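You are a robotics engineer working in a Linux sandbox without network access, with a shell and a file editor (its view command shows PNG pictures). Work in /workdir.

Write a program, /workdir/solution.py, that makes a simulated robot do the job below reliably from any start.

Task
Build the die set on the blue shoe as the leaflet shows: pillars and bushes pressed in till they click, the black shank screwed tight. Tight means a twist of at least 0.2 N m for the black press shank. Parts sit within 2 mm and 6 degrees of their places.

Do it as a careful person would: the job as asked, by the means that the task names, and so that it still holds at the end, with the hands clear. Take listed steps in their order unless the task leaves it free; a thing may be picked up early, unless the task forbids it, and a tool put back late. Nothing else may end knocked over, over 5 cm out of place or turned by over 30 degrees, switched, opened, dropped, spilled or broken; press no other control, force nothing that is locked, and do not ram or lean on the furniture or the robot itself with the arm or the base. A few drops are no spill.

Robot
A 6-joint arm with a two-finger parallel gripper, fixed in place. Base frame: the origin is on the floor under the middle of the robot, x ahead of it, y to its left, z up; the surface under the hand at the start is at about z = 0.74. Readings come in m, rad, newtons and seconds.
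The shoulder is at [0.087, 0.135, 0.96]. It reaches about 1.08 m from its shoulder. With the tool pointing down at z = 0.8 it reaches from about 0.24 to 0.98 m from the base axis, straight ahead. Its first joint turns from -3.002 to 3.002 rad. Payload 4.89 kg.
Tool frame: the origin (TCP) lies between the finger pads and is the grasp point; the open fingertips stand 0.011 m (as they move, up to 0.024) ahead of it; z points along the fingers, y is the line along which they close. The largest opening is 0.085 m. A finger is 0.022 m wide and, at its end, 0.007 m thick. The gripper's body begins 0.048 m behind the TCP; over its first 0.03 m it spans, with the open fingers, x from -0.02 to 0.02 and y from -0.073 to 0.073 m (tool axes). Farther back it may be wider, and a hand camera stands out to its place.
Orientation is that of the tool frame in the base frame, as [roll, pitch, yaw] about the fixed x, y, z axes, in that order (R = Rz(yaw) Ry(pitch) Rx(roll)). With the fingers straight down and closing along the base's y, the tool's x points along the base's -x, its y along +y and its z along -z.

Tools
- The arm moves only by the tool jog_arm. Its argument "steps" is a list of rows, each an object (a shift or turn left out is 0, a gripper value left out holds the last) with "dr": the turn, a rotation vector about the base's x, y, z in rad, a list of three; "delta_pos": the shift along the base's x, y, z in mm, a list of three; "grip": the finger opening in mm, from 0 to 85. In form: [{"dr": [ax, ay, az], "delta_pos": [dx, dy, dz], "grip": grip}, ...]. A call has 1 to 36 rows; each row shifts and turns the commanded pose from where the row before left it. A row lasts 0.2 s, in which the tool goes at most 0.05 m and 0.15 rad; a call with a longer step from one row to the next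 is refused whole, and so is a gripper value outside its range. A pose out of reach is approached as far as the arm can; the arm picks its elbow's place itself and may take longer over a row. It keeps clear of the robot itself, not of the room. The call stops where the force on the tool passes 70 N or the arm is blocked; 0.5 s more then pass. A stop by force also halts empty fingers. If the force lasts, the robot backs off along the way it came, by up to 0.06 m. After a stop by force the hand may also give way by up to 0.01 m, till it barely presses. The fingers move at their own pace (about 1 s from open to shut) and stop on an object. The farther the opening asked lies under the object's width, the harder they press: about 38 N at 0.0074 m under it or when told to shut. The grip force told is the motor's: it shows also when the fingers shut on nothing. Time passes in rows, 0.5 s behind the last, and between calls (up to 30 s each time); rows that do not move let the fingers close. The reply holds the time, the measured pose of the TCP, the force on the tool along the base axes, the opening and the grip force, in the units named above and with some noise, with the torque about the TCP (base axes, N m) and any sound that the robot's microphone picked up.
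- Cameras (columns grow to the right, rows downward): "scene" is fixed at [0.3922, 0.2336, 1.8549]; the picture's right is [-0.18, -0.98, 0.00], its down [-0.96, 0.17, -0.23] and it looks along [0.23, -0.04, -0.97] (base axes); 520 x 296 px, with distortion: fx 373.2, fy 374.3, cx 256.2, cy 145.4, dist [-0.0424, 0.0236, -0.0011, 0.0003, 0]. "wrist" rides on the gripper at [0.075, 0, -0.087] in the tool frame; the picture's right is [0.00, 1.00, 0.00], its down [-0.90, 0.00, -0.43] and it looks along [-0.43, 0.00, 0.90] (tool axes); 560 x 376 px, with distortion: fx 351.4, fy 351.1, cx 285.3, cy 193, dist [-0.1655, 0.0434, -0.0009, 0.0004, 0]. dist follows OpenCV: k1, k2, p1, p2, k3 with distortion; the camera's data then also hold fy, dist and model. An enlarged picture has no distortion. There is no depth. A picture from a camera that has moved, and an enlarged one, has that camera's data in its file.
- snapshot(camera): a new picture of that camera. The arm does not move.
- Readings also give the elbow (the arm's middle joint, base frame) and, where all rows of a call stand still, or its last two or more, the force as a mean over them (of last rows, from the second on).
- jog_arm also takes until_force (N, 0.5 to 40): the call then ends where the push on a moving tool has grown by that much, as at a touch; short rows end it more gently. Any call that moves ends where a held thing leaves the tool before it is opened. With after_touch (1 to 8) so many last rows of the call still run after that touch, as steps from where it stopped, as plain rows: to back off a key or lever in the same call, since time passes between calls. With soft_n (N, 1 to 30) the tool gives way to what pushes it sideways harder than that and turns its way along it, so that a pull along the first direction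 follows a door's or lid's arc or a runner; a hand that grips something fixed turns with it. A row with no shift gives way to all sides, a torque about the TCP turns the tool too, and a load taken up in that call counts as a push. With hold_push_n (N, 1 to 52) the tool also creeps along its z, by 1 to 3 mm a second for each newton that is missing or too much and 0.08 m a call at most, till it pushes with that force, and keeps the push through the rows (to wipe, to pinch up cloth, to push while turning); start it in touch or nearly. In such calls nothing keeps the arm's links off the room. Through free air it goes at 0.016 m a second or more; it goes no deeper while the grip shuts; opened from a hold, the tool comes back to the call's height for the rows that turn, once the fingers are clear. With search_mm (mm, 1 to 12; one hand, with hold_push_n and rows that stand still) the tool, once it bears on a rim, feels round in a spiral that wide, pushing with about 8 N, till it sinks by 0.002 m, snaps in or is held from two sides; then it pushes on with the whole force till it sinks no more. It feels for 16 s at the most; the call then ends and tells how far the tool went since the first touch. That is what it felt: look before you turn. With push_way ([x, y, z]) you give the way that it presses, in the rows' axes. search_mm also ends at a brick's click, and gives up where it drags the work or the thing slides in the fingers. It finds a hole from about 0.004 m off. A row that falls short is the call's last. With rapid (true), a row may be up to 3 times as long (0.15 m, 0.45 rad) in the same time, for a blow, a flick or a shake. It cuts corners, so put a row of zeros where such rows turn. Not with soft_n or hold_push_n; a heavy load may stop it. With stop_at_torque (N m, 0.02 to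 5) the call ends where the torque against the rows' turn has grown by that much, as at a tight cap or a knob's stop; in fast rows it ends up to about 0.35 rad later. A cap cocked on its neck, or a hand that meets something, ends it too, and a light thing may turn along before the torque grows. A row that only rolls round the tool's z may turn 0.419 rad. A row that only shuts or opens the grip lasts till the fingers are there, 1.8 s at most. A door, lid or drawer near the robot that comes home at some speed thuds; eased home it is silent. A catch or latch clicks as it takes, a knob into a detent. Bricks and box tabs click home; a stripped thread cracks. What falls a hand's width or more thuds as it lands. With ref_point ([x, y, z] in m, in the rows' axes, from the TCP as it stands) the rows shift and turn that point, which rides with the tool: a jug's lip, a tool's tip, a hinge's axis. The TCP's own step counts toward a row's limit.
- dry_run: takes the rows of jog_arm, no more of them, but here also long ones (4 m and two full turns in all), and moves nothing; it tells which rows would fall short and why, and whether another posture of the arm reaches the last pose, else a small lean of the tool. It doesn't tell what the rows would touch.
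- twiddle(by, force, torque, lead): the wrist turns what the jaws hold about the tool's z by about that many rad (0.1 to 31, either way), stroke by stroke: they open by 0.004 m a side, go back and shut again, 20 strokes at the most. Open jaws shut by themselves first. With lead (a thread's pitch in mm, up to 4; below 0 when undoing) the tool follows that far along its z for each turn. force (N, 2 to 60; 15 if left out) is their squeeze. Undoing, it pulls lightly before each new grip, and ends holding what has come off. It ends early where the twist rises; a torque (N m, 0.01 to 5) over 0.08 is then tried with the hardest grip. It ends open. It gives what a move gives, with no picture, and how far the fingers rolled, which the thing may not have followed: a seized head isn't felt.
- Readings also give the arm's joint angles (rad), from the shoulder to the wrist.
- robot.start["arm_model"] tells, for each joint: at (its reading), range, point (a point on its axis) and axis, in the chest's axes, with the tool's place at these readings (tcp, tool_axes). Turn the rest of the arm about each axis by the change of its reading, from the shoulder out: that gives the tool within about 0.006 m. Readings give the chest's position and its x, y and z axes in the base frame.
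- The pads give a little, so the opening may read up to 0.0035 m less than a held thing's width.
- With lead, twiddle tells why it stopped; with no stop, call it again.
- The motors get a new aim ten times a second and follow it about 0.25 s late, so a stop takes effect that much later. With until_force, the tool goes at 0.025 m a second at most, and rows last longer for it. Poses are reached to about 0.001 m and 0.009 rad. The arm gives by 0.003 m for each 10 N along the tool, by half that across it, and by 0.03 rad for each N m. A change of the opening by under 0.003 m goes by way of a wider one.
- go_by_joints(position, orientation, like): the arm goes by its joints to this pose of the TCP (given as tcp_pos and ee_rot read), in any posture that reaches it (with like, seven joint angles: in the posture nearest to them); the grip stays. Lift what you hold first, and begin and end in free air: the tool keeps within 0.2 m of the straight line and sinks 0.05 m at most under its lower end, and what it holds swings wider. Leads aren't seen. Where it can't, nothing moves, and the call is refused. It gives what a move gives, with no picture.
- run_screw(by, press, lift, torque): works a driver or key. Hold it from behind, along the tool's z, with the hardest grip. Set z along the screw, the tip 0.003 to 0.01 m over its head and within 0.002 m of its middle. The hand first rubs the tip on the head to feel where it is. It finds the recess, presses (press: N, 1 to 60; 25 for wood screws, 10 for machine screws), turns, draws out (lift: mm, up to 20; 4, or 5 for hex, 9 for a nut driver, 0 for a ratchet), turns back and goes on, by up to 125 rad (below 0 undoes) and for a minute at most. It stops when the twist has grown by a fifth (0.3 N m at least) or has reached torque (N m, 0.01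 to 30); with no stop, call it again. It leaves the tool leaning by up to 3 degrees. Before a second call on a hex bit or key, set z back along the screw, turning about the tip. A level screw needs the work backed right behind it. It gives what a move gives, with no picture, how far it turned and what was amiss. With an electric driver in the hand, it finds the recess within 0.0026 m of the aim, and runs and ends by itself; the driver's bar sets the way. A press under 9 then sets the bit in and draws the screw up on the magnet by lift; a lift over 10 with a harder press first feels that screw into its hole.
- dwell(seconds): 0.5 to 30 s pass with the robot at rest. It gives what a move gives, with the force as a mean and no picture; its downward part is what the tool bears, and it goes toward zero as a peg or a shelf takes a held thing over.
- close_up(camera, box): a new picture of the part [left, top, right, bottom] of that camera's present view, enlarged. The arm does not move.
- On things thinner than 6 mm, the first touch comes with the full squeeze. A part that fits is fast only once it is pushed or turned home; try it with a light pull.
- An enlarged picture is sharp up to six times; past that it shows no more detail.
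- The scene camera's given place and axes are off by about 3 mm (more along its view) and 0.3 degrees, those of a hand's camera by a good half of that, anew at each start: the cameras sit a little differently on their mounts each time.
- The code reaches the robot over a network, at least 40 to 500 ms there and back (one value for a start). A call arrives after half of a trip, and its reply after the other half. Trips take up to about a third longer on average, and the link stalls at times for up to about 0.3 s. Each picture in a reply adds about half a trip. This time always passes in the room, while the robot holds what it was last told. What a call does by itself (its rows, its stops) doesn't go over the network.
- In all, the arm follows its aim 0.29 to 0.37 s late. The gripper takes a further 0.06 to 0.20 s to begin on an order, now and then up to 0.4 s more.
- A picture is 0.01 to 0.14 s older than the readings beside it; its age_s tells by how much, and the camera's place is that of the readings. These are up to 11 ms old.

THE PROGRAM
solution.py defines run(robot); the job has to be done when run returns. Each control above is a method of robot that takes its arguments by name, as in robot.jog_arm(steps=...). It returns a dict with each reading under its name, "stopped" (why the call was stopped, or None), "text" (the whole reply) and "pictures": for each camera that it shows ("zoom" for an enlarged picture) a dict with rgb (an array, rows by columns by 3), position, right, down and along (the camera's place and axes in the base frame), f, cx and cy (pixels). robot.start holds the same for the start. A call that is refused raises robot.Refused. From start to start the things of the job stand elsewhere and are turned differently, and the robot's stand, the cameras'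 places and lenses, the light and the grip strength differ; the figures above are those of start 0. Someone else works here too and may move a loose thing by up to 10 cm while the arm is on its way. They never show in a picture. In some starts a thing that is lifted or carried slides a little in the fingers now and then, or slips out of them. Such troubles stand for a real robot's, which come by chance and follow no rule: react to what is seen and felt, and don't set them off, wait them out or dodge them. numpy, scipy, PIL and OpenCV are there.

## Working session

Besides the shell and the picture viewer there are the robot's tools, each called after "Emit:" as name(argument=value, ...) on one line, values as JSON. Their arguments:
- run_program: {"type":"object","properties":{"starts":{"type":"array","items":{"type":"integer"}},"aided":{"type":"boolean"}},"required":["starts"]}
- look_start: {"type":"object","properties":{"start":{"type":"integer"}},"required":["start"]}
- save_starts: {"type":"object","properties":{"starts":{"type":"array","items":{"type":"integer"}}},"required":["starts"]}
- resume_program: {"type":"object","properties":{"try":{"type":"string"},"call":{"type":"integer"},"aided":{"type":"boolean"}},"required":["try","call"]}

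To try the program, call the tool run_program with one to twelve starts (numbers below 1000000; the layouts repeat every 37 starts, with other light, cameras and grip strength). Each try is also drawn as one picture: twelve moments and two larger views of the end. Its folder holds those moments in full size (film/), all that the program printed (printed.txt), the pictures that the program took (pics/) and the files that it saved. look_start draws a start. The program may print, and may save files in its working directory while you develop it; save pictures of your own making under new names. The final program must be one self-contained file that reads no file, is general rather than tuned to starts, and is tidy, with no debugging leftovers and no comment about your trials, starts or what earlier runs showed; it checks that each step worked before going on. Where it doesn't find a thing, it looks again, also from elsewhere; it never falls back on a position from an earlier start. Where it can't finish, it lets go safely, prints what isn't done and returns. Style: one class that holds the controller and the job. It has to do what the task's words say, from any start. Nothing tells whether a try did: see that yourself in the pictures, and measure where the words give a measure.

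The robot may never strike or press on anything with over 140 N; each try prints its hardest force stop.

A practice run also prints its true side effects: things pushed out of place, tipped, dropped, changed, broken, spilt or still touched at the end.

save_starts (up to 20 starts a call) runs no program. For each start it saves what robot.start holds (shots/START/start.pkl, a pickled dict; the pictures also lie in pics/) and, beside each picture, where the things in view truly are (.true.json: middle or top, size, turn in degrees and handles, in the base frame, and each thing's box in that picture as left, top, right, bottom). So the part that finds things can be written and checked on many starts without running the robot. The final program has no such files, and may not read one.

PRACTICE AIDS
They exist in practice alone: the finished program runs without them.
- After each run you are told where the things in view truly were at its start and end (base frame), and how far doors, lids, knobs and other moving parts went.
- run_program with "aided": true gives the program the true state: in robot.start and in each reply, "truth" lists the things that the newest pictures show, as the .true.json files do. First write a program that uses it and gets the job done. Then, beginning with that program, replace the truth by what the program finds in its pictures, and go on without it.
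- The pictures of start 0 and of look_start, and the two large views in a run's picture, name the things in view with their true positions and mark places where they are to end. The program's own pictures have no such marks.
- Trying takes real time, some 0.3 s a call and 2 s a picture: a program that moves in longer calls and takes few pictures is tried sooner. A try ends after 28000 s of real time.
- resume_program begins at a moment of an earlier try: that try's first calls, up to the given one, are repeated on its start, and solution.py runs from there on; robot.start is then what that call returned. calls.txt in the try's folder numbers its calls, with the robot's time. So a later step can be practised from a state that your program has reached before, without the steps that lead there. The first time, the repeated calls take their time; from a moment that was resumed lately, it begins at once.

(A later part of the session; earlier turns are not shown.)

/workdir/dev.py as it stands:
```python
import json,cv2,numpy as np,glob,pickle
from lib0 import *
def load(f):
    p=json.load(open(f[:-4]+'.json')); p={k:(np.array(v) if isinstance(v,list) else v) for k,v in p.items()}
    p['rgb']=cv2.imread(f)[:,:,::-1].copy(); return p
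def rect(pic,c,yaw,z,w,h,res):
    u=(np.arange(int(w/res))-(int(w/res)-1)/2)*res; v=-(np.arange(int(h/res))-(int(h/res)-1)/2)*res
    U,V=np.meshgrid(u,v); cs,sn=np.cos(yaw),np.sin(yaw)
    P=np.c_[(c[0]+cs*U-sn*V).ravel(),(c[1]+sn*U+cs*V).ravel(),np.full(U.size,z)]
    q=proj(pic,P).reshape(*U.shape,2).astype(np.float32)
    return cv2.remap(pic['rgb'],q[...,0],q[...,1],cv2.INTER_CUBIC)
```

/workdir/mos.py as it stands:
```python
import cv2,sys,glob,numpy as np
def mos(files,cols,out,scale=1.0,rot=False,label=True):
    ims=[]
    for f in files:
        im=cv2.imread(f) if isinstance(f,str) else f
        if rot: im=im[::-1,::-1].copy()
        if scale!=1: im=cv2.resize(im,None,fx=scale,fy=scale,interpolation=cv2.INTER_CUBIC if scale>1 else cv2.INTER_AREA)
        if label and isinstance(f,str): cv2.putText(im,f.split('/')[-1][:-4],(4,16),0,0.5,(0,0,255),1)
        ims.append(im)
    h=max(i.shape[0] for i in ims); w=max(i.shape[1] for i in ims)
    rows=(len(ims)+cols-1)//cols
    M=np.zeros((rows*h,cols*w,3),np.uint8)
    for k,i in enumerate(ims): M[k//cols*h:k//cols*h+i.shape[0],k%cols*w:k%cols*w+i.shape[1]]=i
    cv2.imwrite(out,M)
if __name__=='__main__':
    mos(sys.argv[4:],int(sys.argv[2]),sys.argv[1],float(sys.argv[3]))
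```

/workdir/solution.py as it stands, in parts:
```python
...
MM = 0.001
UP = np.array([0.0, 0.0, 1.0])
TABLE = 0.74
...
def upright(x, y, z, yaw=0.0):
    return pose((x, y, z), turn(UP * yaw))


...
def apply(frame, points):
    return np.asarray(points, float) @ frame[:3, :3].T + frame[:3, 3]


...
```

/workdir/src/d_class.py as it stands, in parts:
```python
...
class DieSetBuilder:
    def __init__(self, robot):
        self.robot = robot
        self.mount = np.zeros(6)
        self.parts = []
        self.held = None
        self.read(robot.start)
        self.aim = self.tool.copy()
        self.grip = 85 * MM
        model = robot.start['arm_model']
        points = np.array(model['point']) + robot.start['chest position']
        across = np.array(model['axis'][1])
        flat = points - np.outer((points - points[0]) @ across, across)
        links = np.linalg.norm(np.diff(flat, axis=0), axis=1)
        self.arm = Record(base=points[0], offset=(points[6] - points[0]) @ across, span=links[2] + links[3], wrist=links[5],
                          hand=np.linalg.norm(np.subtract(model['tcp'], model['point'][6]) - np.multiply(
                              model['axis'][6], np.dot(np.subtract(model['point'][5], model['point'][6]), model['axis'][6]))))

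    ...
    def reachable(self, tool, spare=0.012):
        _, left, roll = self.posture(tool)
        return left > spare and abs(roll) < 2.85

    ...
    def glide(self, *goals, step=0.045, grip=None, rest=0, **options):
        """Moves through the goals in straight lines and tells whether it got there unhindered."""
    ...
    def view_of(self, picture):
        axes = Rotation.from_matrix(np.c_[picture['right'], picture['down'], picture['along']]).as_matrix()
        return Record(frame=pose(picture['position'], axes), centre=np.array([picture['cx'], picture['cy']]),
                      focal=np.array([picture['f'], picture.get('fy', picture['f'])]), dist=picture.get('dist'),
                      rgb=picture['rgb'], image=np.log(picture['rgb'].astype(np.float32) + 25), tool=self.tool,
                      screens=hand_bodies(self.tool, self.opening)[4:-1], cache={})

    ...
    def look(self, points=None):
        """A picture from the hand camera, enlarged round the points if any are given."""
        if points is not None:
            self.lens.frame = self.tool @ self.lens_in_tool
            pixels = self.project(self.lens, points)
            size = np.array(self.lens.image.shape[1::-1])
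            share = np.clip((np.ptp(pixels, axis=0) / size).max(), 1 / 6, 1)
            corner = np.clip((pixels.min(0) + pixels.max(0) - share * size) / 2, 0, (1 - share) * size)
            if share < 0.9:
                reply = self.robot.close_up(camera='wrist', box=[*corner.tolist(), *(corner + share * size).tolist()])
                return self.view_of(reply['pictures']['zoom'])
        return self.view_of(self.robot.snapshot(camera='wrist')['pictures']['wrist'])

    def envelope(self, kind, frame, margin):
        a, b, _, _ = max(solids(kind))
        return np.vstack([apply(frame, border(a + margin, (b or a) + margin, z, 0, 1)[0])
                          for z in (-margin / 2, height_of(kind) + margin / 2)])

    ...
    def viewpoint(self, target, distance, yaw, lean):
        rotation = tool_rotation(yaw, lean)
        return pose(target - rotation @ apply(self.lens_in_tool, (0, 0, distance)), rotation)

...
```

```bash
cd /workdir; cut -c1-230 runs/006*/log.txt | sed 's/the force on the tool changed by as much as was asked; the commanded pose now lies on the row.s line, as far along as the tool got/TOUCH/' | head -150
```

```text
   0.0 namespace(base=array([0.0598, 0.    , 0.9603]), offset=np.float64(0.13403301), span=np.float64(0.8170263357600445), wrist=np.float64(0.14139338738538546), hand=np.float64(0.242)) [[  -1.2  -902.78 -430.09   75.  ]
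 [1000.     -0.52   -1.7    -0.32]
 [   1.31 -430.09  902.78  -87.3 ]
 [   0.      0.      0.   1000.  ]] 
  15.1 measure shoe [-3.04 -1.55  0.  ] 0.585 d001 d002 d003 d004
  15.1 calibrated [ 1.46  1.94  1.97 -4.66 -2.12 -0.48  3.15  1.8   0.99 -1.41] 0.854 [595.11 167.25 740.99] -103.940 4 d005 d006 d007 d008
  19.9 measure pillar [-0.38  0.17  0.  ] 0.780 d009
  29.1 down [772.3 468.8 855.7] [0.1 0.2 0. ] [-0.03, 0.0, -0.01] open 30.5 0.100 [] 
  31.0 gripped [772.3 468.8 855.9] [ 0.26 -0.13  0.03] [0.0, 0.01, -0.01] open 16.0 38.000 [] 
  33.4 lifted [772.63 467.41 789.7 ] [-0.23 -0.2  -1.56] [0.02, 0.01, 0.01] open 16.0 37.600 [] 
  33.4 inhand pillar [ 0.36  0.54 -0.98  3.52  2.79  0.02] 0.800 d010
  39.8 inhand pillar [-0.49  0.24 -1.    4.96  3.5  -0.02] 0.906 d011
  39.8 measure shoe [-0.24 -0.29  0.  ] 0.829 d012
  47.6 goal [610.77 231.02 744.99] 
  47.6 above [610.17 231.35 766.4 ] [-0.5 -0.2 -1.5] [0.0, 0.0, 0.02] open 16.0 37.600 [] 
  50.3 lowered [611.1  231.51 744.2 ] [-0.2  0.6 -2.6] [0.01, 0.01, 0.03] open 16.0 37.700 ['heard: snap', "stopped in row 8: the force on the tool changed by as much as was asked; the commanded pose now lies on the row's line, as
  53.3 pressed 15 [611.18 231.41 744.2 ] [-3.84 -0.85 12.42] [0.01, 0.14, -0.01] open 16.0 37.900 [] 
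  56.3 pressed 25 [611.64 231.56 743.8 ] [-5.65 -0.25 21.86] [-0.01, 0.1, -0.03] open 16.0 37.400 [] 
  59.4 pressed 35 [613.02 230.95 727.  ] [-2.54 -1.16 24.44] [-0.01, 0.06, 0.02] open 16.0 37.800 [] 
  62.4 pressed 45 [614.66 230.73 706.2 ] [-2.   -2.22 31.26] [-0.04, 0.11, -0.01] open 16.0 37.800 [] 
  65.6 released [614.26 230.6  703.3 ] [ 0.08 -0.01 -0.57] [0.04, 0.01, -0.01] open 30.3 0.000 [] 
  70.8 height pillar [0.] 0.811 d013
  76.5 measure pillar [-0.92  0.    0.  ] 0.761 d014
  85.9 down [791.6 425.8 856. ] [-0.2  0.   0.6] [0.01, -0.02, 0.03] open 29.3 0.000 [] 
  87.5 gripped [791.5 425.9 856.2] [-0.04 -0.09  0.12] [0.02, 0.0, 0.01] open 16.3 38.200 [] 
  89.9 lifted [791.35 426.37 790.  ] [-0.4   0.1  -1.51] [0.02, -0.03, -0.01] open 16.3 38.100 [] 
  89.9 inhand pillar [ 0.69  0.17 -1.16 -2.35  2.69  0.  ] 0.917 d015
  96.3 inhand pillar [-0.13 -0.03 -0.81 -0.91  1.67  0.  ] 0.925 d016
  96.3 measure shoe [0.43 0.52 0.  ] 0.872 d017
 104.2 goal [579.43 103.42 744.99] 
 104.2 above [579.07 103.25 766.  ] [ 0.2  0.4 -1.5] [-0.03, 0.0, 0.01] open 16.3 37.700 [] 
 106.7 lowered [579.66 103.15 744.2 ] [ 0.2  0.2 -1.9] [0.0, 0.05, 0.02] open 16.3 37.700 ['heard: snap', "stopped in row 8: the force on the tool changed by as much as was asked; the commanded pose now lies on the row's line, as 
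 109.8 pressed 15 [579.86 103.15 744.2 ] [-4.17  0.28 12.55] [0.02, 0.16, -0.04] open 16.3 38.000 [] 
 112.8 pressed 25 [580.17 103.07 743.91] [-6.33  0.39 22.42] [0.0, 0.15, -0.02] open 16.3 37.700 [] 
 115.8 pressed 35 [583.18 102.47 727.11] [-3.77 -0.13 23.89] [0.03, 0.07, 0.02] open 16.3 37.600 [] 
 118.8 pressed 45 [584.59 102.12 707.21] [-1.93 -0.61 31.19] [0.02, 0.09, 0.02] open 16.3 37.100 [] 
 122.0 released [584.09 101.99 703.72] [ 0.08  0.13 -0.97] [0.0, 0.0, 0.02] open 30.0 0.000 [] 
 127.3 height pillar [-1.25] 0.406 d018
 132.9 measure dowel [ 0.14 -0.1   0.  ] 0.617 d019
 141.8 down [810.4 383.2 802.5] [-0.2  0.7 -0.1] [0.02, -0.01, 0.04] open 23.4 0.000 [] 
 143.4 gripped [810.3 383.4 802.3] [ 0.09 -0.11 -0.18] [0.03, 0.02, -0.01] open 9.6 37.700 [] 
 145.8 lifted [810.01 383.85 790.1 ] [-0.07 -0.03 -0.35] [-0.02, -0.01, -0.01] open 9.6 38.000 [] 
 145.8 inhand dowel [ 0.12  0.11 -0.92  1.6   0.48 -0.01] 0.635 d020
 154.6 inhand dowel [-0.43  0.32 -0.74  0.89  0.48 -0.02] 0.702 d021
 154.6 measure shoe [-0.51 -0.47  0.  ] 0.813 d022
 161.3 goal [589.56 203.41 750.99] 
 161.3 above [589.78 203.3  765.7 ] [ 0.   0.  -0.6] [0.0, -0.01, 0.0] open 9.6 37.600 [] 
 163.1 lowered [589.58 203.2  760.3 ] [-0.1  1.  -0.4] [0.02, 0.01, 0.0] open 9.6 37.700 ["stopped in row 4: the force on the tool changed by as much as was asked; the commanded pose now lies on the row's line, as far along as the
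 166.1 pressed 15 [589.92 203.31 749.7 ] [-3.92  1.11 11.27] [0.0, 0.14, 0.02] open 9.6 37.900 [] 
 169.4 released [589.65 203.34 749.9 ] [ 0.02 -0.09  0.11] [-0.03, 0.02, -0.01] open 23.5 0.000 [] 
 173.8 height dowel [0.25] 0.742 d023
 181.9 measure dowel [-0.15 -0.31  0.  ] 0.592 d024
 189.6 down [827.6 343.6 801.6] [0.3 0.2 0.2] [-0.01, 0.01, 0.02] open 23.7 0.000 [] 
 191.4 gripped [827.7 343.7 801.8] [-0.03  0.    0.09] [0.02, 0.02, 0.0] open 10.1 37.900 [] 
 193.8 lifted [827.56 343.62 789.6 ] [-0.12  0.06  0.47] [-0.01, 0.0, 0.04] open 10.1 37.700 [] 
 193.8 inhand dowel [ 0.08  0.08 -0.36  2.49  0.61 -0.  ] 0.645 d025
 198.2 inhand dowel [ 0.34 -0.15 -0.74  0.73 -1.89 -0.  ] 0.848 d026
 198.2 measure shoe [-0.24  0.17  0.  ] 0.857 d027
 206.2 goal [599.8  130.79 750.99] 
 206.2 above [600.09 130.66 765.8 ] [ 0.3  0.4 -0.4] [-0.01, 0.01, 0.01] open 10.1 37.500 [] 
 208.4 lowered [600.09 131.46 750.3 ] [0.2 0.3 0.7] [0.0, 0.03, 0.04] open 10.1 37.600 ["stopped in row 6: the force on the tool changed by as much as was asked; the commanded pose now lies on the row's line, as far along as the t
 211.4 pressed 15 [600.19 131.51 750.1 ] [-1.17 -0.21 13.88] [-0.02, -0.01, -0.01] open 10.1 38.100 [] 
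 214.7 released [599.95 131.34 750.3 ] [0.04 0.17 0.32] [0.02, 0.03, 0.02] open 24.3 0.100 [] 
 219.1 height dowel [0.] 0.870 d028
 223.4 measure die [ 0.54 -0.28  0.  ] 0.817 d029
 232.5 down [756.7 197.4 763.7] [ 0.5 -0.1  0.3] [0.01, 0.01, -0.03] open 64.0 0.100 [] 
 234.9 gripped [756.7 197.6 763.8] [-0.35  0.11  0.5 ] [0.08, -0.1, -0.02] open 49.5 37.900 [] 
 237.3 lifted [756.57 197.64 779.8 ] [-0.15  0.06 -4.12] [0.02, -0.02, 0.01] open 49.5 37.200 [] 
 237.3 inhand die [ 1.25 -0.42 -1.26 -0.42 -3.12  0.17] 0.853 d030
 243.6 inhand die [ 1.22  0.23 -1.67 -1.61 -3.39  0.09] 0.836 d031
 243.6 measure shoe [0.21 0.55 0.  ] 0.860 d032
 251.7 goal [594.77 167.74 762.99] 
 251.7 above [595.31 167.97 798.1 ] [ 0.4  0.4 -4.1] [0.01, -0.02, -0.03] open 49.5 38.000 [] 
 255.0 lowered [594.6  167.02 761.8 ] [-0.9 -0.7 -1.8] [0.06, -0.05, 0.0] open 49.5 37.800 ["stopped in row 11: the force on the tool changed by as much as was asked; the commanded pose now lies on the row's line, as far along as 
 256.4 released [594.9  168.02 761.9 ] [ 0.2  -0.1  -0.59] [-0.01, 0.01, 0.0] open 63.7 0.000 [] 
 260.8 height die [0.] 0.673 d033
 266.1 measure insert [ 0.78 -0.01  0.  ] 0.695 d034
 274.8 down [825.5 -77.5 770.5] [ 0.1 -0.2 -1. ] [-0.02, 0.02, 0.02] open 30.5 0.000 [] 
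 276.6 gripped [825.5 -77.5 770.5] [ 0.2  -0.09 -0.08] [0.0, -0.01, 0.0] open 15.8 38.200 [] 
 279.0 lifted [824.88 -78.35 780.7 ] [-0.12  0.13 -0.02] [-0.03, 0.01, -0.03] open 15.8 37.400 [] 
 279.0 inhand insert [ 0.72 -0.04 -1.42  0.17 -4.56  0.  ] 0.841 d035
 285.0 inhand insert [ 0.91  0.46 -1.6  -0.74 -3.55 -0.02] 0.776 d036
 285.0 measure shoe [ 0.17 -0.28  0.  ] 0.874 d037
 290.6 goal [598.36 181.04 762.99] 
 290.6 above [598.43 180.97 780.4 ] [-0.1  0.1  0.5] [0.01, 0.0, -0.01] open 15.8 38.000 [] 
 292.2 lowered [598.06 180.63 770.9 ] [-0.4 -1.4 -0.6] [-0.03, 0.02, -0.01] open 15.8 38.400 [] 
 293.9 released [598.06 180.63 771.  ] [-0.11 -0.22  0.01] [-0.03, -0.03, -0.04] open 30.2 0.000 [] 
 298.3 height insert [-10.] 0.000 d038
 303.5 measure insert [1.39 0.26 0.  ] 0.698 d039
 310.9 down [ 676.4 -209.4  771.8] [ 0.  -0.2  0.1] [-0.03, 0.0, -0.01] open 30.3 0.000 [] 
 312.8 gripped [ 676.4 -209.4  771.8] [-0.01  0.21  0.05] [-0.01, 0.01, 0.02] open 16.1 38.200 [] 
 315.2 lifted [ 675.99 -210.35  779.6 ] [-0.07  0.13  0.03] [0.0, 0.0, 0.02] open 16.1 37.600 [] 
 315.2 inhand insert [ 0.92 -0.09 -1.59  0.26 -4.63  0.  ] 0.838 d040
 320.4 inhand insert [ 1.32 -0.6  -1.39  0.97 -6.32  0.  ] 0.772 d041
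 320.4 measure shoe [-0.22 -0.52  0.  ] 0.864 d042
 328.4 goal [591.29 153.37 762.99] 
 328.4 above [591.32 153.66 779.3 ] [-1.   0.  -0.5] [-0.01, 0.0, -0.01] open 16.1 37.900 [] 
 330.3 lowered [592.04 154.33 774.8 ] [0.7 0.6 0.1] [0.03, -0.01, -0.04] open 16.1 37.600 ["stopped in row 3: the force on the tool changed by as much as was asked; the commanded pose now lies on the row's line, as far along as th
 331.9 released [591.74 153.33 774.6 ] [0.14 0.06 0.27] [0.02, -0.02, 0.0] open 29.5 0.100 [] 
 336.4 height insert [-10.] 0.000 d043
 340.2 measure stripper [ 0.44 -0.11  0.  ] 0.862 d044
 349.0 down [484.7 394.1 763.4] [ 0.   0.9 -0.4] [0.03, 0.01, 0.01] open 64.3 0.100 [] 
 351.5 gripped [484.6 394.3 763.5] [-0.14  0.01  0.24] [0.05, -0.13, -0.08] open 49.7 38.100 [] 
 353.9 lifted [484.43 394.5  779.7 ] [ 0.07  0.03 -3.82] [0.01, -0.01, 0.01] open 49.7 37.900 [] 
 353.9 inhand stripper [  0.4   -0.22  -0.22  -0.94 -10.31  -1.59] 0.818 d045
 360.9 inhand stripper [ 0.13  0.23 -1.15 -1.95 -4.8   0.7 ] 0.796 d046
 360.9 measure shoe [0.2  0.55 0.  ] 0.850 d047
 365.4 goal [594.92 167.49 776.99] 
 365.4 above [594.95 167.16 798.2 ] [-0.1  0.1 -3.2] [0.01, -0.02, -0.02] open 49.7 38.000 [] 
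 367.6 lowered [594.35 167.16 784.8 ] [ 0.8 -0.5 -2.5] [-0.01, 0.0, 0.02] open 49.7 38.000 ["stopped in row 7: the force on the tool changed by as much as was asked; the commanded pose now lies on the row's line, as far along as t
 369.2 released [594.35 167.16 784.9 ] [ 0.04  0.01 -0.85] [-0.03, -0.03, 0.03] open 64.7 0.100 [] 
 373.7 height stripper [8.5] 0.303 d048
 379.6 measure spring [0.84 0.26 0.  ] 0.623 d049
 383.8 down [444.7 497.1 792.8] [-0.4 -0.3  0.5] [0.0, 0.01, 0.02] open 45.3 0.100 [] 
 385.6 gripped [444.7 497.2 793.2] [0.08 0.37 0.04] [0.01, -0.01, 0.01] open 31.6 38.000 [] 
 388.0 lifted [445.58 496.5  779.2 ] [-0.1   0.01 -1.24] [-0.03, 0.02, -0.01] open 31.6 37.800 [] 
 388.0 inhand spring [  1.33   0.17  -0.83   1.49 -53.35   0.04] 0.728 d050
 392.1 inhand spring [-2.15  0.57  1.8  -0.31  4.13 -0.01] 0.688 d051
 392.1 measure shoe [-0.15 -0.05  0.  ] 0.674 d052
 400.3 goal [611.1  231.39 762.99] 
 400.3 above [611.14 231.76 859.7 ] [ 0.9 -0.3 -0.5] [-0.03, -0.01, 0.03] open 31.6 38.600 [] 
 406.8 lowered [610.94 231.46 761.8 ] [-0.3 -0.1  1.4] [-0.02, 0.0, 0.01] open 31.6 37.800 ["stopped in row 27: the force on the tool changed by as much as was asked; the commanded pose now lies on the row's line, as far along as 
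 408.4 released [610.24 230.96 762.5 ] [0.32 0.42 0.82] [0.01, 0.01, 0.02] open 45.6 0.100 [] 
 413.4 height spring [0.25] 0.691 d053
 417.1 measure spring [0.45 0.12 0.  ] 0.634 d054
 426.2 down [571.9 561.5 792.9] [-0.4  0.5 -0.1] [-0.01, 0.0, 0.0] open 45.3 0.100 [] 
 427.8 gripped [572.  561.4 793.1] [ 0.02 -0.27  0.13] [0.01, -0.01, -0.03] open 32.1 37.900 [] 
 430.2 lifted [572.77 560.95 779.9 ] [ 0.11 -0.43 -1.11] [0.0, -0.02, 0.0] open 32.1 38.000 [] 
 430.2 inhand spring [-2.07  0.08  2.2   0.96  4.35 -0.01] 0.660 d055
 435.1 inhand spring [-1.91  0.28  2.03  0.37  2.77 -0.01] 0.666 d056
 435.1 measure shoe [-0.3  -0.35  0.  ] 0.666 d057
 443.3 goal [578.5  103.06 762.99] 
 443.3 above [578.01 102.83 859.9 ] [-1.6  0.  -1.8] [0.02, -0.02, -0.01] open 32.1 37.900 [] 
 449.8 lowered [578.74 102.53 762.  ] [0.7 0.6 1.5] [0.05, -0.05, -0.01] open 32.1 37.800 ["stopped in row 27: the force on the tool changed by as much as was asked; the commanded pose now lies on the row's line, as far along as t
 451.4 released [578.71 102.13 762.1 ] [-0.22 -2.27  0.73] [-0.03, 0.04, -0.04] open 46.5 0.100 [] 
 456.4 height spring [1.25] 0.614 d058
 459.5 measure bush [ 0.84 -0.39  0.  ] 0.849 d059
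 464.6 down [575.9  23.5 781.7] [-0.1 -0.6  1.1] [0.01, -0.03, -0.01] open 42.5 0.100 [] 
 466.4 gripped [575.7  23.7 782. ] [-0.39  0.2   0.21] [0.02, 0.04, 0.02] open 29.0 37.700 [] 
 468.8 lifted [576.44  23.49 779.6 ] [-0.12  0.26 -0.43] [0.0, -0.01, -0.02] open 29.0 38.300 [] 
 468.8 inhand bush [ 0.79  0.02 -0.87  1.54 -5.82  0.01] 0.911 d060
 473.5 inhand bush [ 0.62 -0.1  -1.41  1.31 -3.78  0.  ] 0.871 d061
 473.5 measure top [0.55 0.91 0.  ] 0.739 d062
 476.5 goal [ 590.03 -256.1   741.  ] 
 476.5 above [ 589.82 -256.26  760.9 ] [ 0.2  0.3 -1.5] [-0.03, -0.01, 0.02] open 29.0 37.400 [] 
 479.0 lowered [ 589.09 -255.88  741.8 ] [ 1.1 -1.7  0.6] [0.07, -0.01, -0.04] open 29.0 38.000 ['heard: snap', "stopped in row 8: the force on the tool changed by as much as was asked; the commanded pose now lies on the row's lin
 482.0 pressed 15 [ 589.09 -255.88  741.8 ] [-2.46  1.87 13.27] [0.13, 0.12, -0.04] open 29.0 37.800 [] 
 485.0 pressed 25 [ 589.36 -256.04  739.7 ] [-4.15  3.44 22.2 ] [0.15, 0.21, -0.07] open 29.0 37.600 [] 
 488.1 pressed 35 [ 589.35 -256.    739.6 ] [-6.93  4.94 33.56] [0.31, 0.33, -0.06] open 29.0 38.000 [] 
 491.1 pressed 45 [ 589.43 -255.97  739.6 ] [-8.78  6.93 43.55] [0.37, 0.36, -0.04] open 29.0 38.000 [] 
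```

View /workdir/runs/006_start0/film.png

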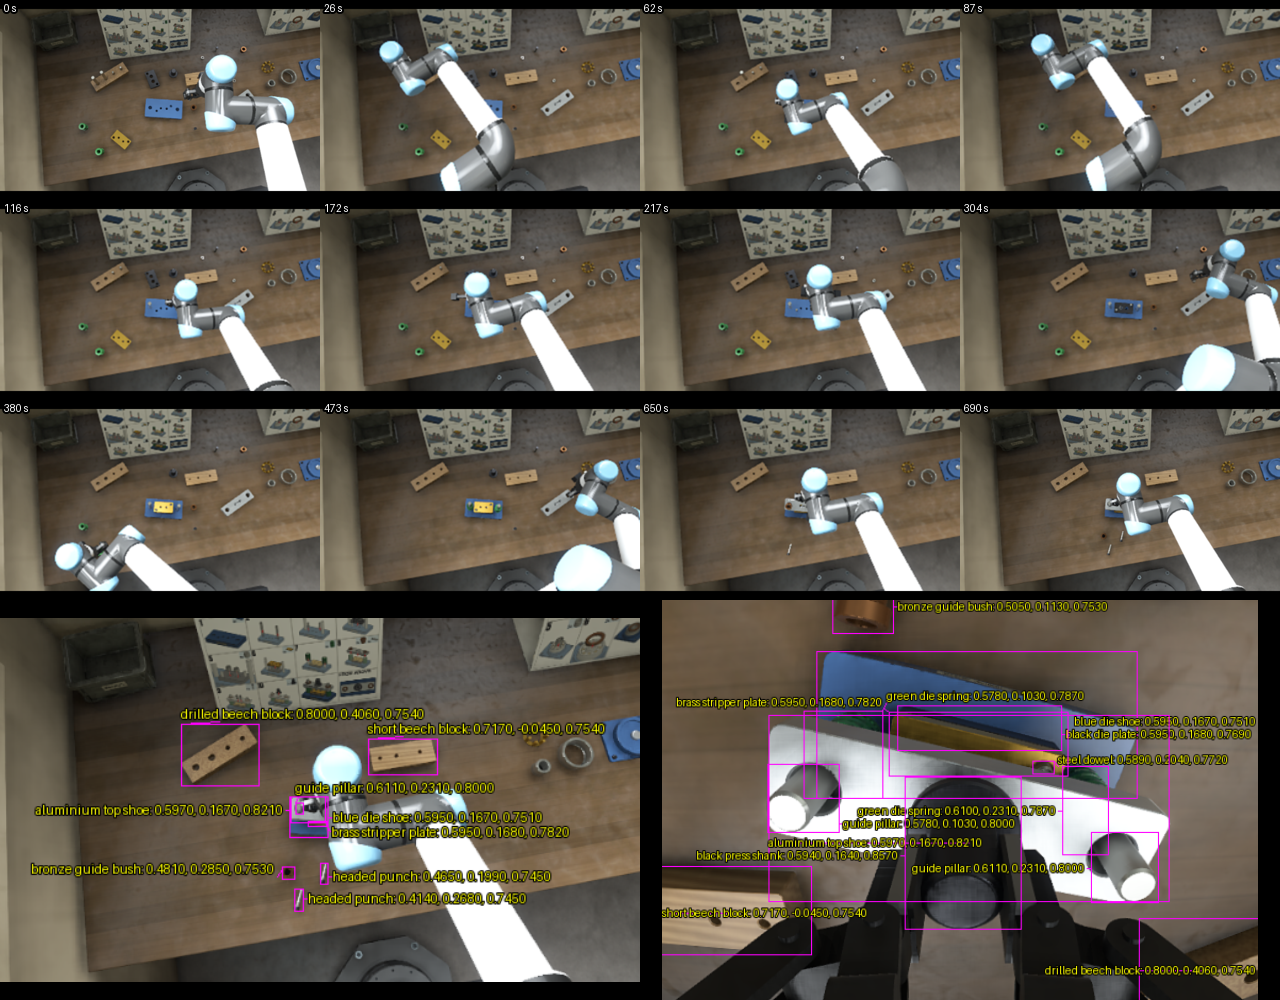

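```bash
cd /workdir; cat > lg <<'E'
#!/bin/bash
cat runs/$1*/log.txt | sed 's/the force on the tool changed by as much as was asked; the commanded pose now lies on the row.s line, as far along as the tool got/TOUCH/' | cut -c1-${2:-200}
E
chmod +x lg; ./lg 006 170 | tail -n +151 | head -32; cd runs/006*; python3 ../../mos.py ../../v/a.png 4 0.8 d010.jpg d011.jpg d018.jpg d030.jpg d037.jpg d038.jpg d043.jpg d048.jpg d051.jpg d06[03].jpg d06[89].jpg d07[0-2].jpg
```

```text
 494.8 released [ 590.01 -255.92  739.7 ] [0.   0.13 0.15] [-0.01, 0.01, -0.01] open 42.6 0.000 [] 
 499.2 height bush [0.75] 0.718 d063
 503.1 measure bush [ 0.73 -0.04  0.  ] 0.876 d064
 511.8 down [ 830.6 -296.3  782.4] [-0.1  0.6  0.2] [0.01, -0.02, 0.0] open 42.5 0.000 [] 
 513.6 gripped [ 830.3 -296.2  781.4] [-0.17  0.15 -0.24] [-0.03, -0.05, 0.01] open 28.8 37.600 [] 
 516.0 lifted [ 831.02 -295.97  780.5 ] [ 0.05  0.3  -0.63] [-0.01, -0.01, -0.01] open 28.8 37.600 [] 
 516.0 inhand bush [ 0.71 -0.22 -0.97 -0.51 -4.74  0.01] 0.885 d065
 520.6 inhand bush [ 0.86 -0.24 -0.98 -0.71 -3.99  0.01] 0.905 d066
 520.6 measure top [-0.04 -1.26  0.  ] 0.716 d067
 528.5 goal [ 535.18 -137.28  741.  ] 
 528.5 above [ 534.51 -137.33  760.6 ] [ 0.   1.  -0.6] [-0.02, -0.03, 0.01] open 28.8 37.800 [] 
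 530.3 lowered [ 534.71 -137.03  756.4 ] [ 0.  -0.7  0.5] [-0.01, 0.0, 0.04] open 28.8 38.100 ["stopped in row 4: TOUCH"] 
 533.3 pressed 15 [ 534.52 -137.07  742.  ] [-2.34  2.07  9.34] [0.08, 0.12, 0.02] open 28.8 38.000 ['heard: snap'] 
 536.3 pressed 25 [ 535.09 -136.8   740.2 ] [-5.33  3.41 22.75] [0.18, 0.17, 0.03] open 28.8 37.800 [] 
 539.3 pressed 35 [ 535.09 -136.8   740.1 ] [-7.76  4.15 33.32] [0.24, 0.17, 0.0] open 28.8 37.500 [] 
 542.3 pressed 45 [ 535.09 -136.8   740.1 ] [-9.61  5.47 43.84] [0.27, 0.26, 0.03] open 28.8 37.900 [] 
 546.0 released [ 535.85 -137.31  740.1 ] [0.11 0.2  0.15] [0.02, 0.0, 0.02] open 42.7 0.100 [] 
 550.4 height bush [1.25] 0.690 d068
 555.3 measure top [-0.24 -0.82  0.  ] 0.773 d069
 563.0 down [ 562.3 -198.3  763.8] [ 0.2 -0.4  0.3] [-0.01, -0.01, 0.02] open 64.3 0.000 [] 
 565.2 gripped [ 562.3 -198.3  763.8] [-0.02  0.02  0.35] [-0.01, -0.05, -0.04] open 50.0 37.800 [] 
 567.6 lifted [ 561.81 -197.4   779.9 ] [ 0.16  0.   -4.59] [0.0, -0.03, 0.02] open 50.0 37.800 [] 
 567.6 inhand top [ 0.21 -0.13 -1.91  1.02  5.03  1.84] 0.804 d070
 572.5 inhand top [ 0.67  0.3  -1.85 -0.57  1.12 -0.6 ] 0.828 d071
 572.5 measure shoe [-4.5 -4.5  0. ] 0.000 d072
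 580.4 goal [589.98 162.6  812.99] 
 580.4 above [590.24 162.87 859.7 ] [ 0.2 -0.4 -4.7] [0.0, -0.02, 0.03] open 50.0 38.000 [] 
 582.1 lowered [589.53 163.03 855.8 ] [ 0.7  0.1 -3. ] [-0.02, 0.01, -0.04] open 50.0 37.600 ["stopped in row 4: TOUCH"] 
 583.7 released [589.63 163.03 855.8 ] [-0.13  0.16 -0.46] [0.0, -0.02, 0.04] open 64.7 0.100 [] 
 588.7 height top [8.5] 0.053 d073
 593.8 measure punch [ 0.66 -0.84  0.  ] 0.830 d074
 602.6 down [472.8  41.7 806.1] [ 0.1  0.2 -0.7] [0.0, 0.0, 0.01] open 26.5 0.100 [] 
```

View /workdir/v/a.png

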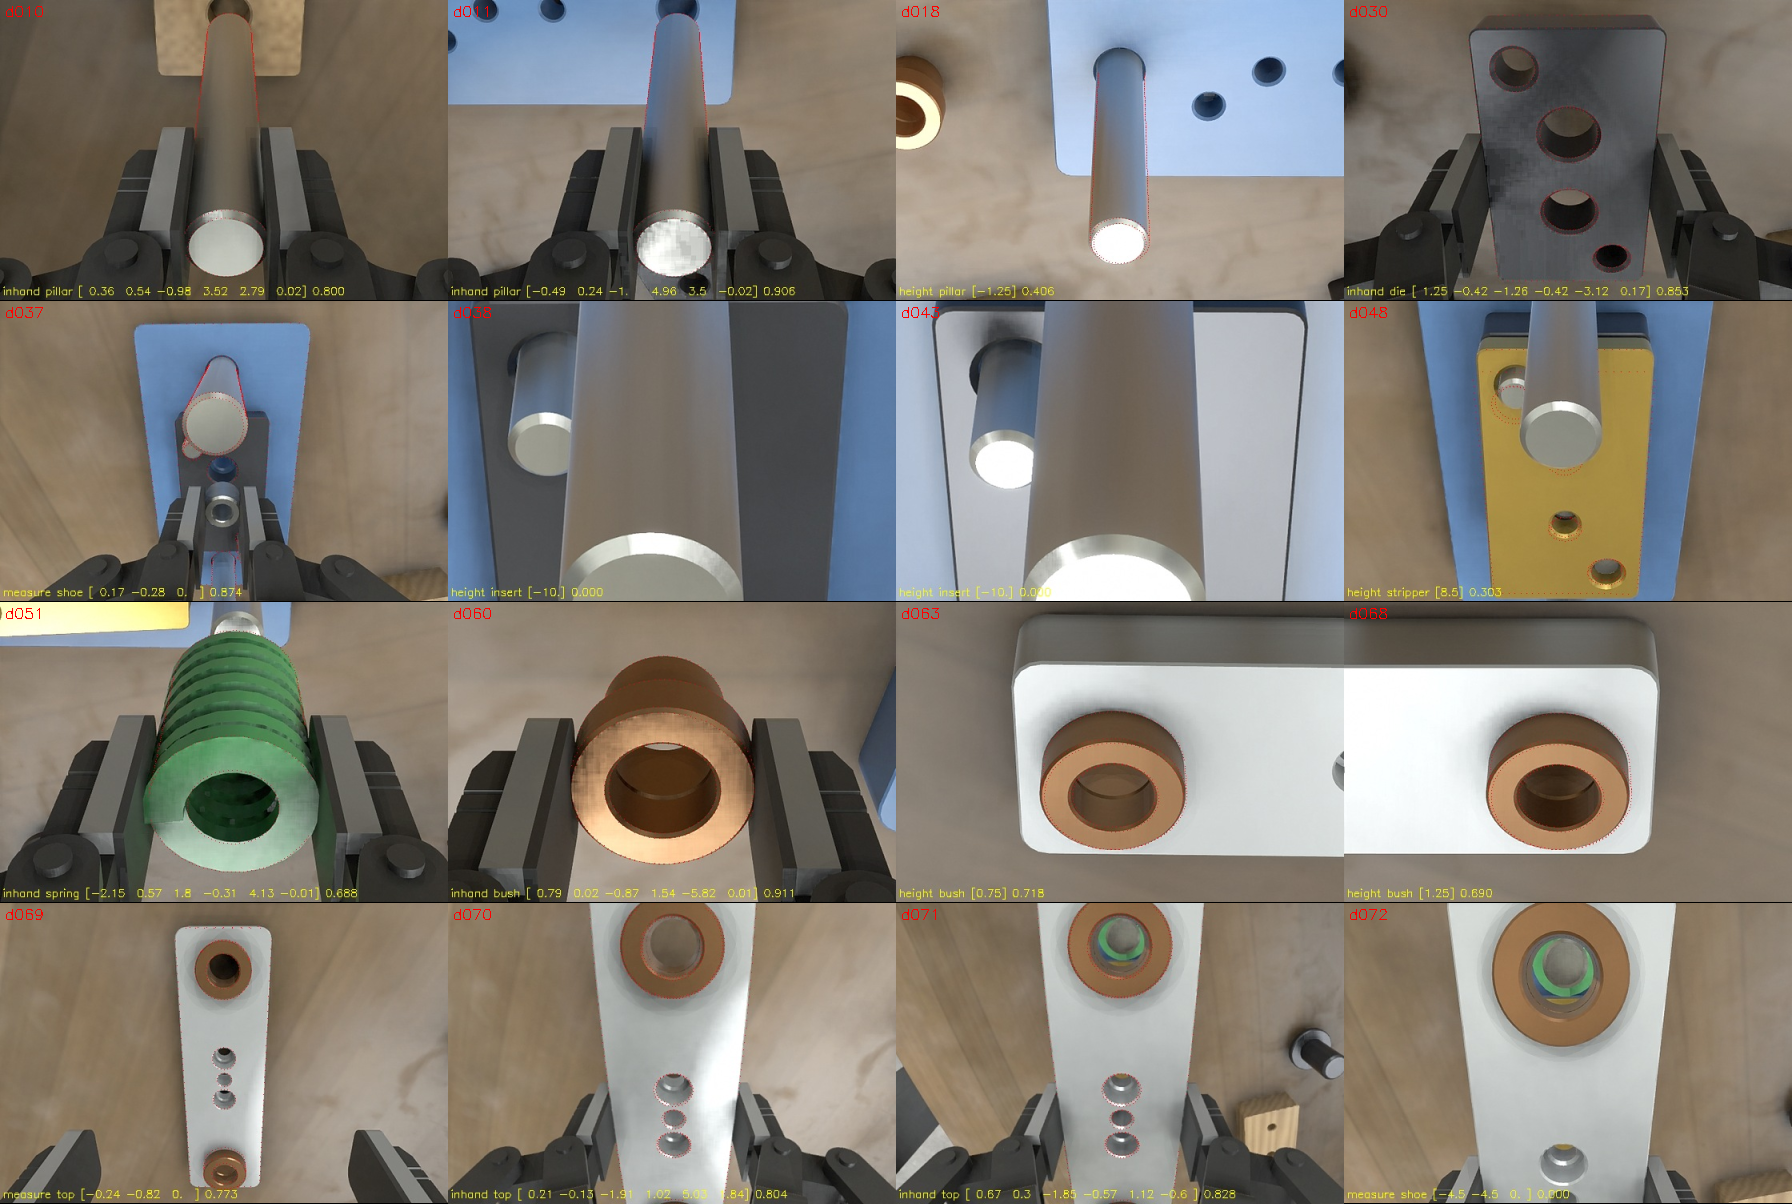

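```bash
cd /workdir; python3 - <<'E'
from dev import *
from mos import mos
ims=[]
for i in range(20):
    p=pickle.load(open(f'shots/{i}/start.pkl','rb'))['pictures']['scene']
    im=rect(p,(0.8,0),-np.pi/2,0.74,1.9,1.2,0.004)[:,:,::-1].copy()
    for x in np.arange(0.4,1.31,.2):
        for y in np.arange(-.8,.81,.2):
            cv2.circle(im,(int(237-y/.004),int(150-(x-.8)/.004)),2 if abs(y)<.01 or abs(x-1)<.01 else 1,(0,0,255),-1)
    cv2.putText(im,str(i),(5,20),0,.7,(0,255,255),2); ims.append(im)
mos(ims,4,'v/a.png')
E
```

```text
(no output)
```

View /workdir/v/a.png

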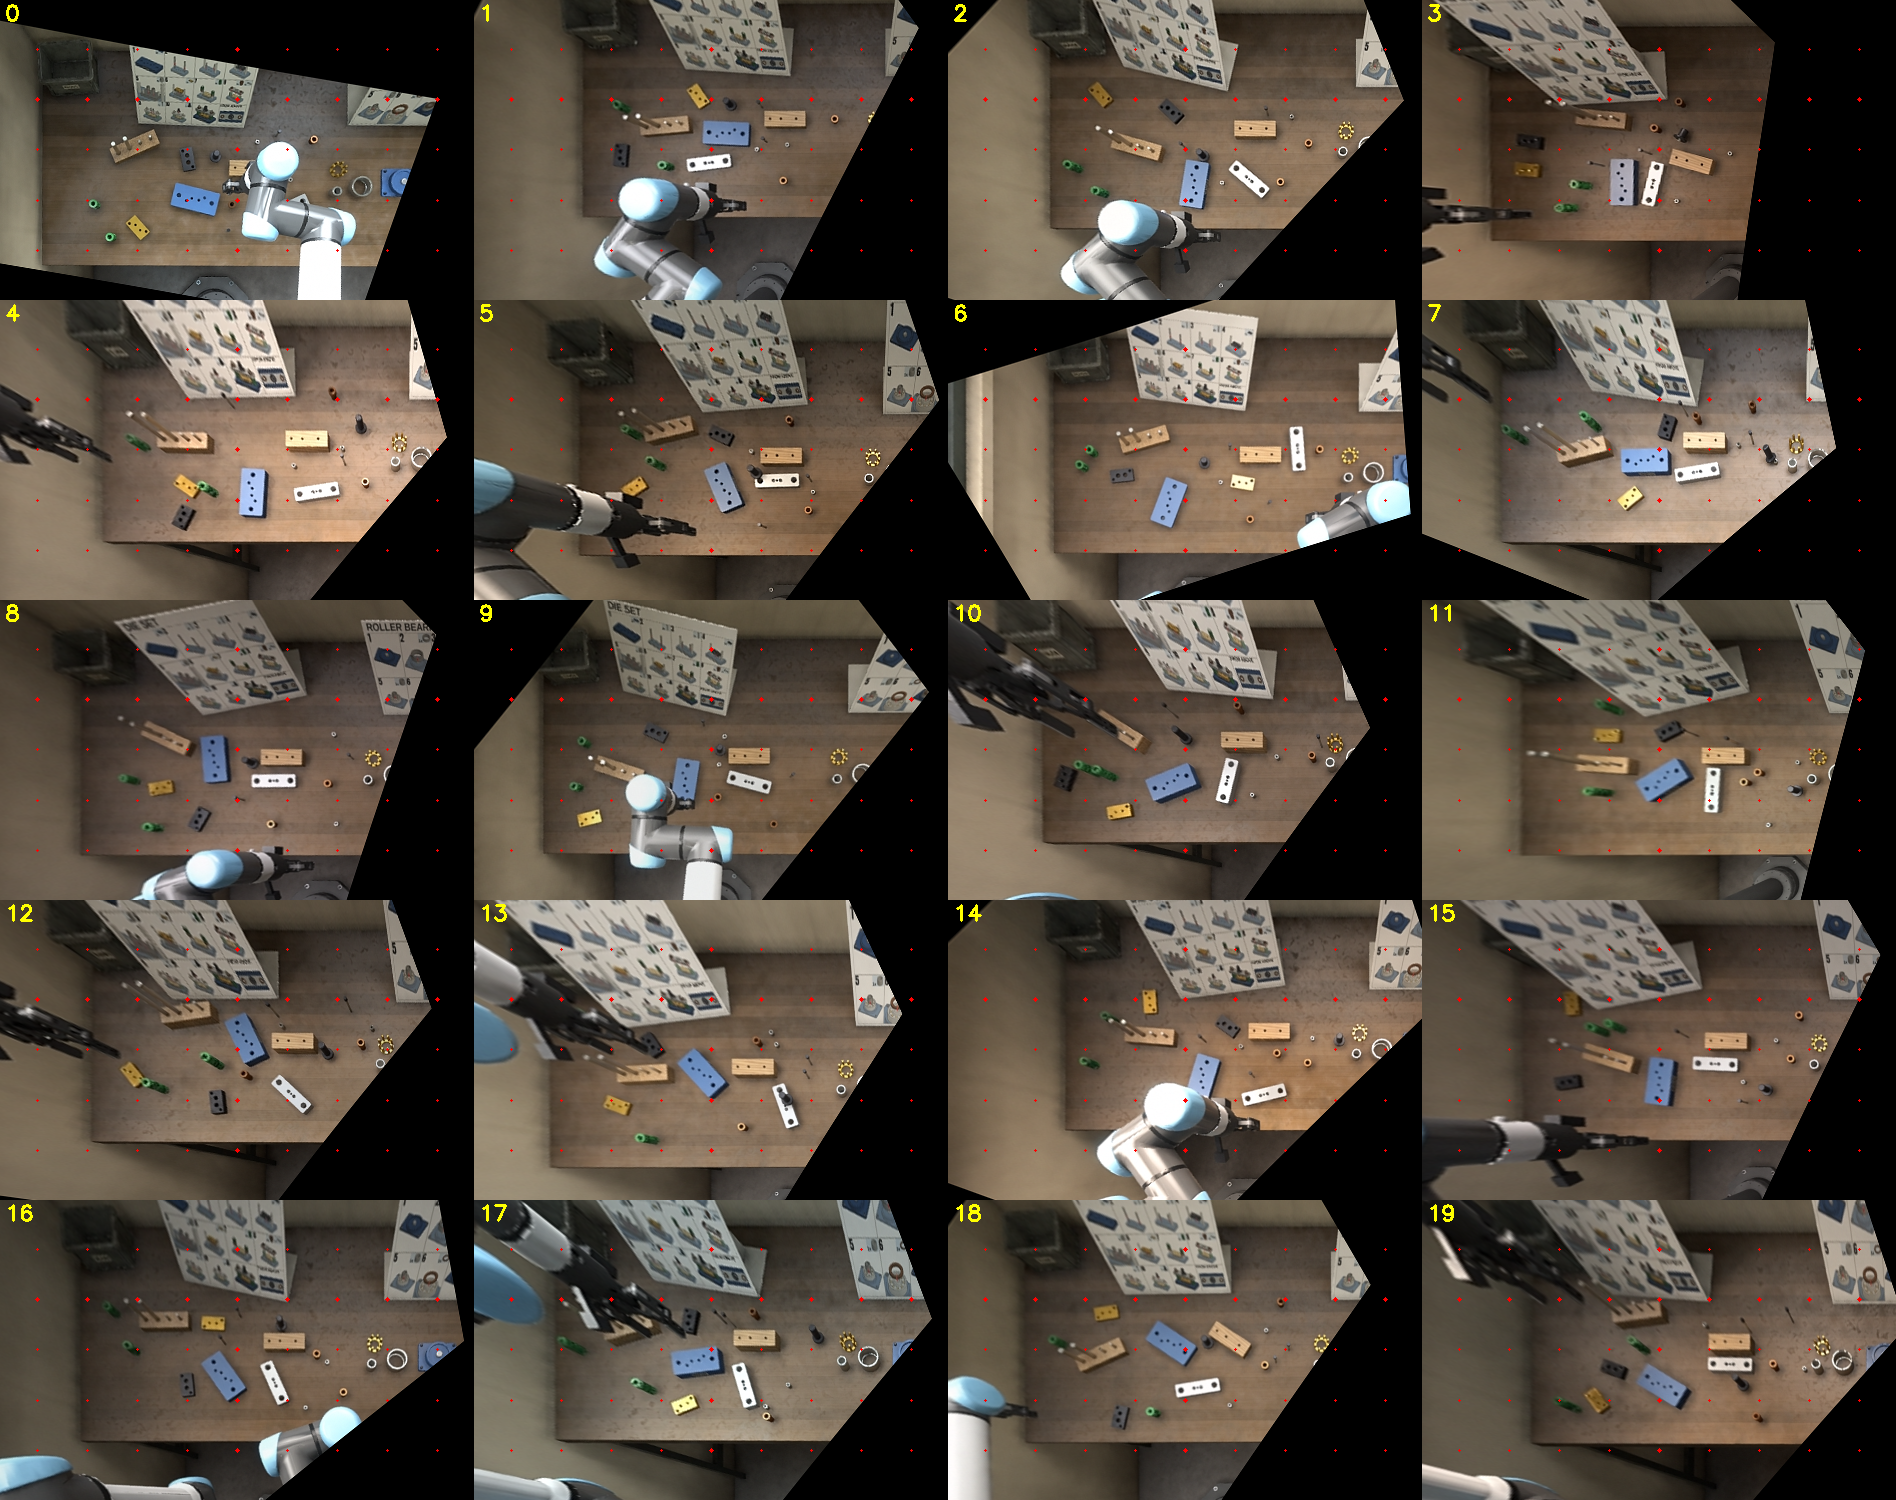

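```bash
cd /workdir; cat > src/x_collect.py <<'E'

    def run(self):
        import json
        self.lens = self.view_of(self.robot.start['pictures']['wrist'])
        self.lens_in_tool = np.linalg.inv(self.tool) @ self.lens.frame
        truth = {}
        def keep(r):
            for t in r.get('truth', []):
                truth[t['name'] + str(t['centre'])] = t
        keep(self.robot.start)
        tools = []
        spots = [(0.42, 0.27, 1.1, 0), (0.45, 0.18, 0, -0.15), (0.45, -0.05, 0, -0.15), (0.45, -0.28, 0, -0.15), (0.42, -0.5, -0.3, -0.15),
                 (0.6, -0.5, -0.6, -0.1), (0.6, -0.33, 0, -0.1), (0.6, -0.1, 0, -0.1), (0.6, 0.13, 0, -0.1), (0.6, 0.27, 0.9, 0),
                 (0.72, 0.27, 0.4, -0.05), (0.77, 0.08, 0.1, -0.05), (0.77, -0.13, -0.15, -0.05), (0.72, -0.34, -0.4, -0.05)]
        for x, y, yaw, lean in spots:
            goal = self.viewpoint(np.array([x, y, 1.10]), 0, yaw, lean)
            self.glide(goal, rest=1)
            keep(self.robot.snapshot(camera='wrist')); tools.append(self.tool.tolist())
        t = [t for t in truth.values() if t['name'] == 'blue die shoe'][0]
        frame = upright(*t['centre'][:2], TABLE, np.radians(t['yaw']))
        centre = apply(frame, UP * 0.022); heading = np.arctan2(centre[1], centre[0])
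        for yaw, lean, distance in ((-1.5, 0.0, 0.22), (0.0, 0.4, 0.3), (0.0, -0.3, 0.24), (0, 0, 0.19), (1.5, 0.0, 0.22), (2.4, 0, 0.22)):
            goal = self.viewpoint(centre, distance, heading + yaw, lean)
            if self.reachable(goal) and goal[0, 3] < 0.86:
                self.glide(goal, rest=2)
                self.look(self.envelope('shoe', frame, 4 * MM)); tools.append(self.tool.tolist())
        json.dump(dict(truth=list(truth.values()), tools=tools), open('data.json', 'w'))
E
sed -i 's/wrist=links\[5\],/wrist=np.linalg.norm(np.cross(points[6] - points[5], model["axis"][6])),/' src/d_class.py
cat src/{a_head,b_models,c_geom,d_class,x_collect,y_debug,z_tail}.py > solution.py
```

```text
(no output)
```

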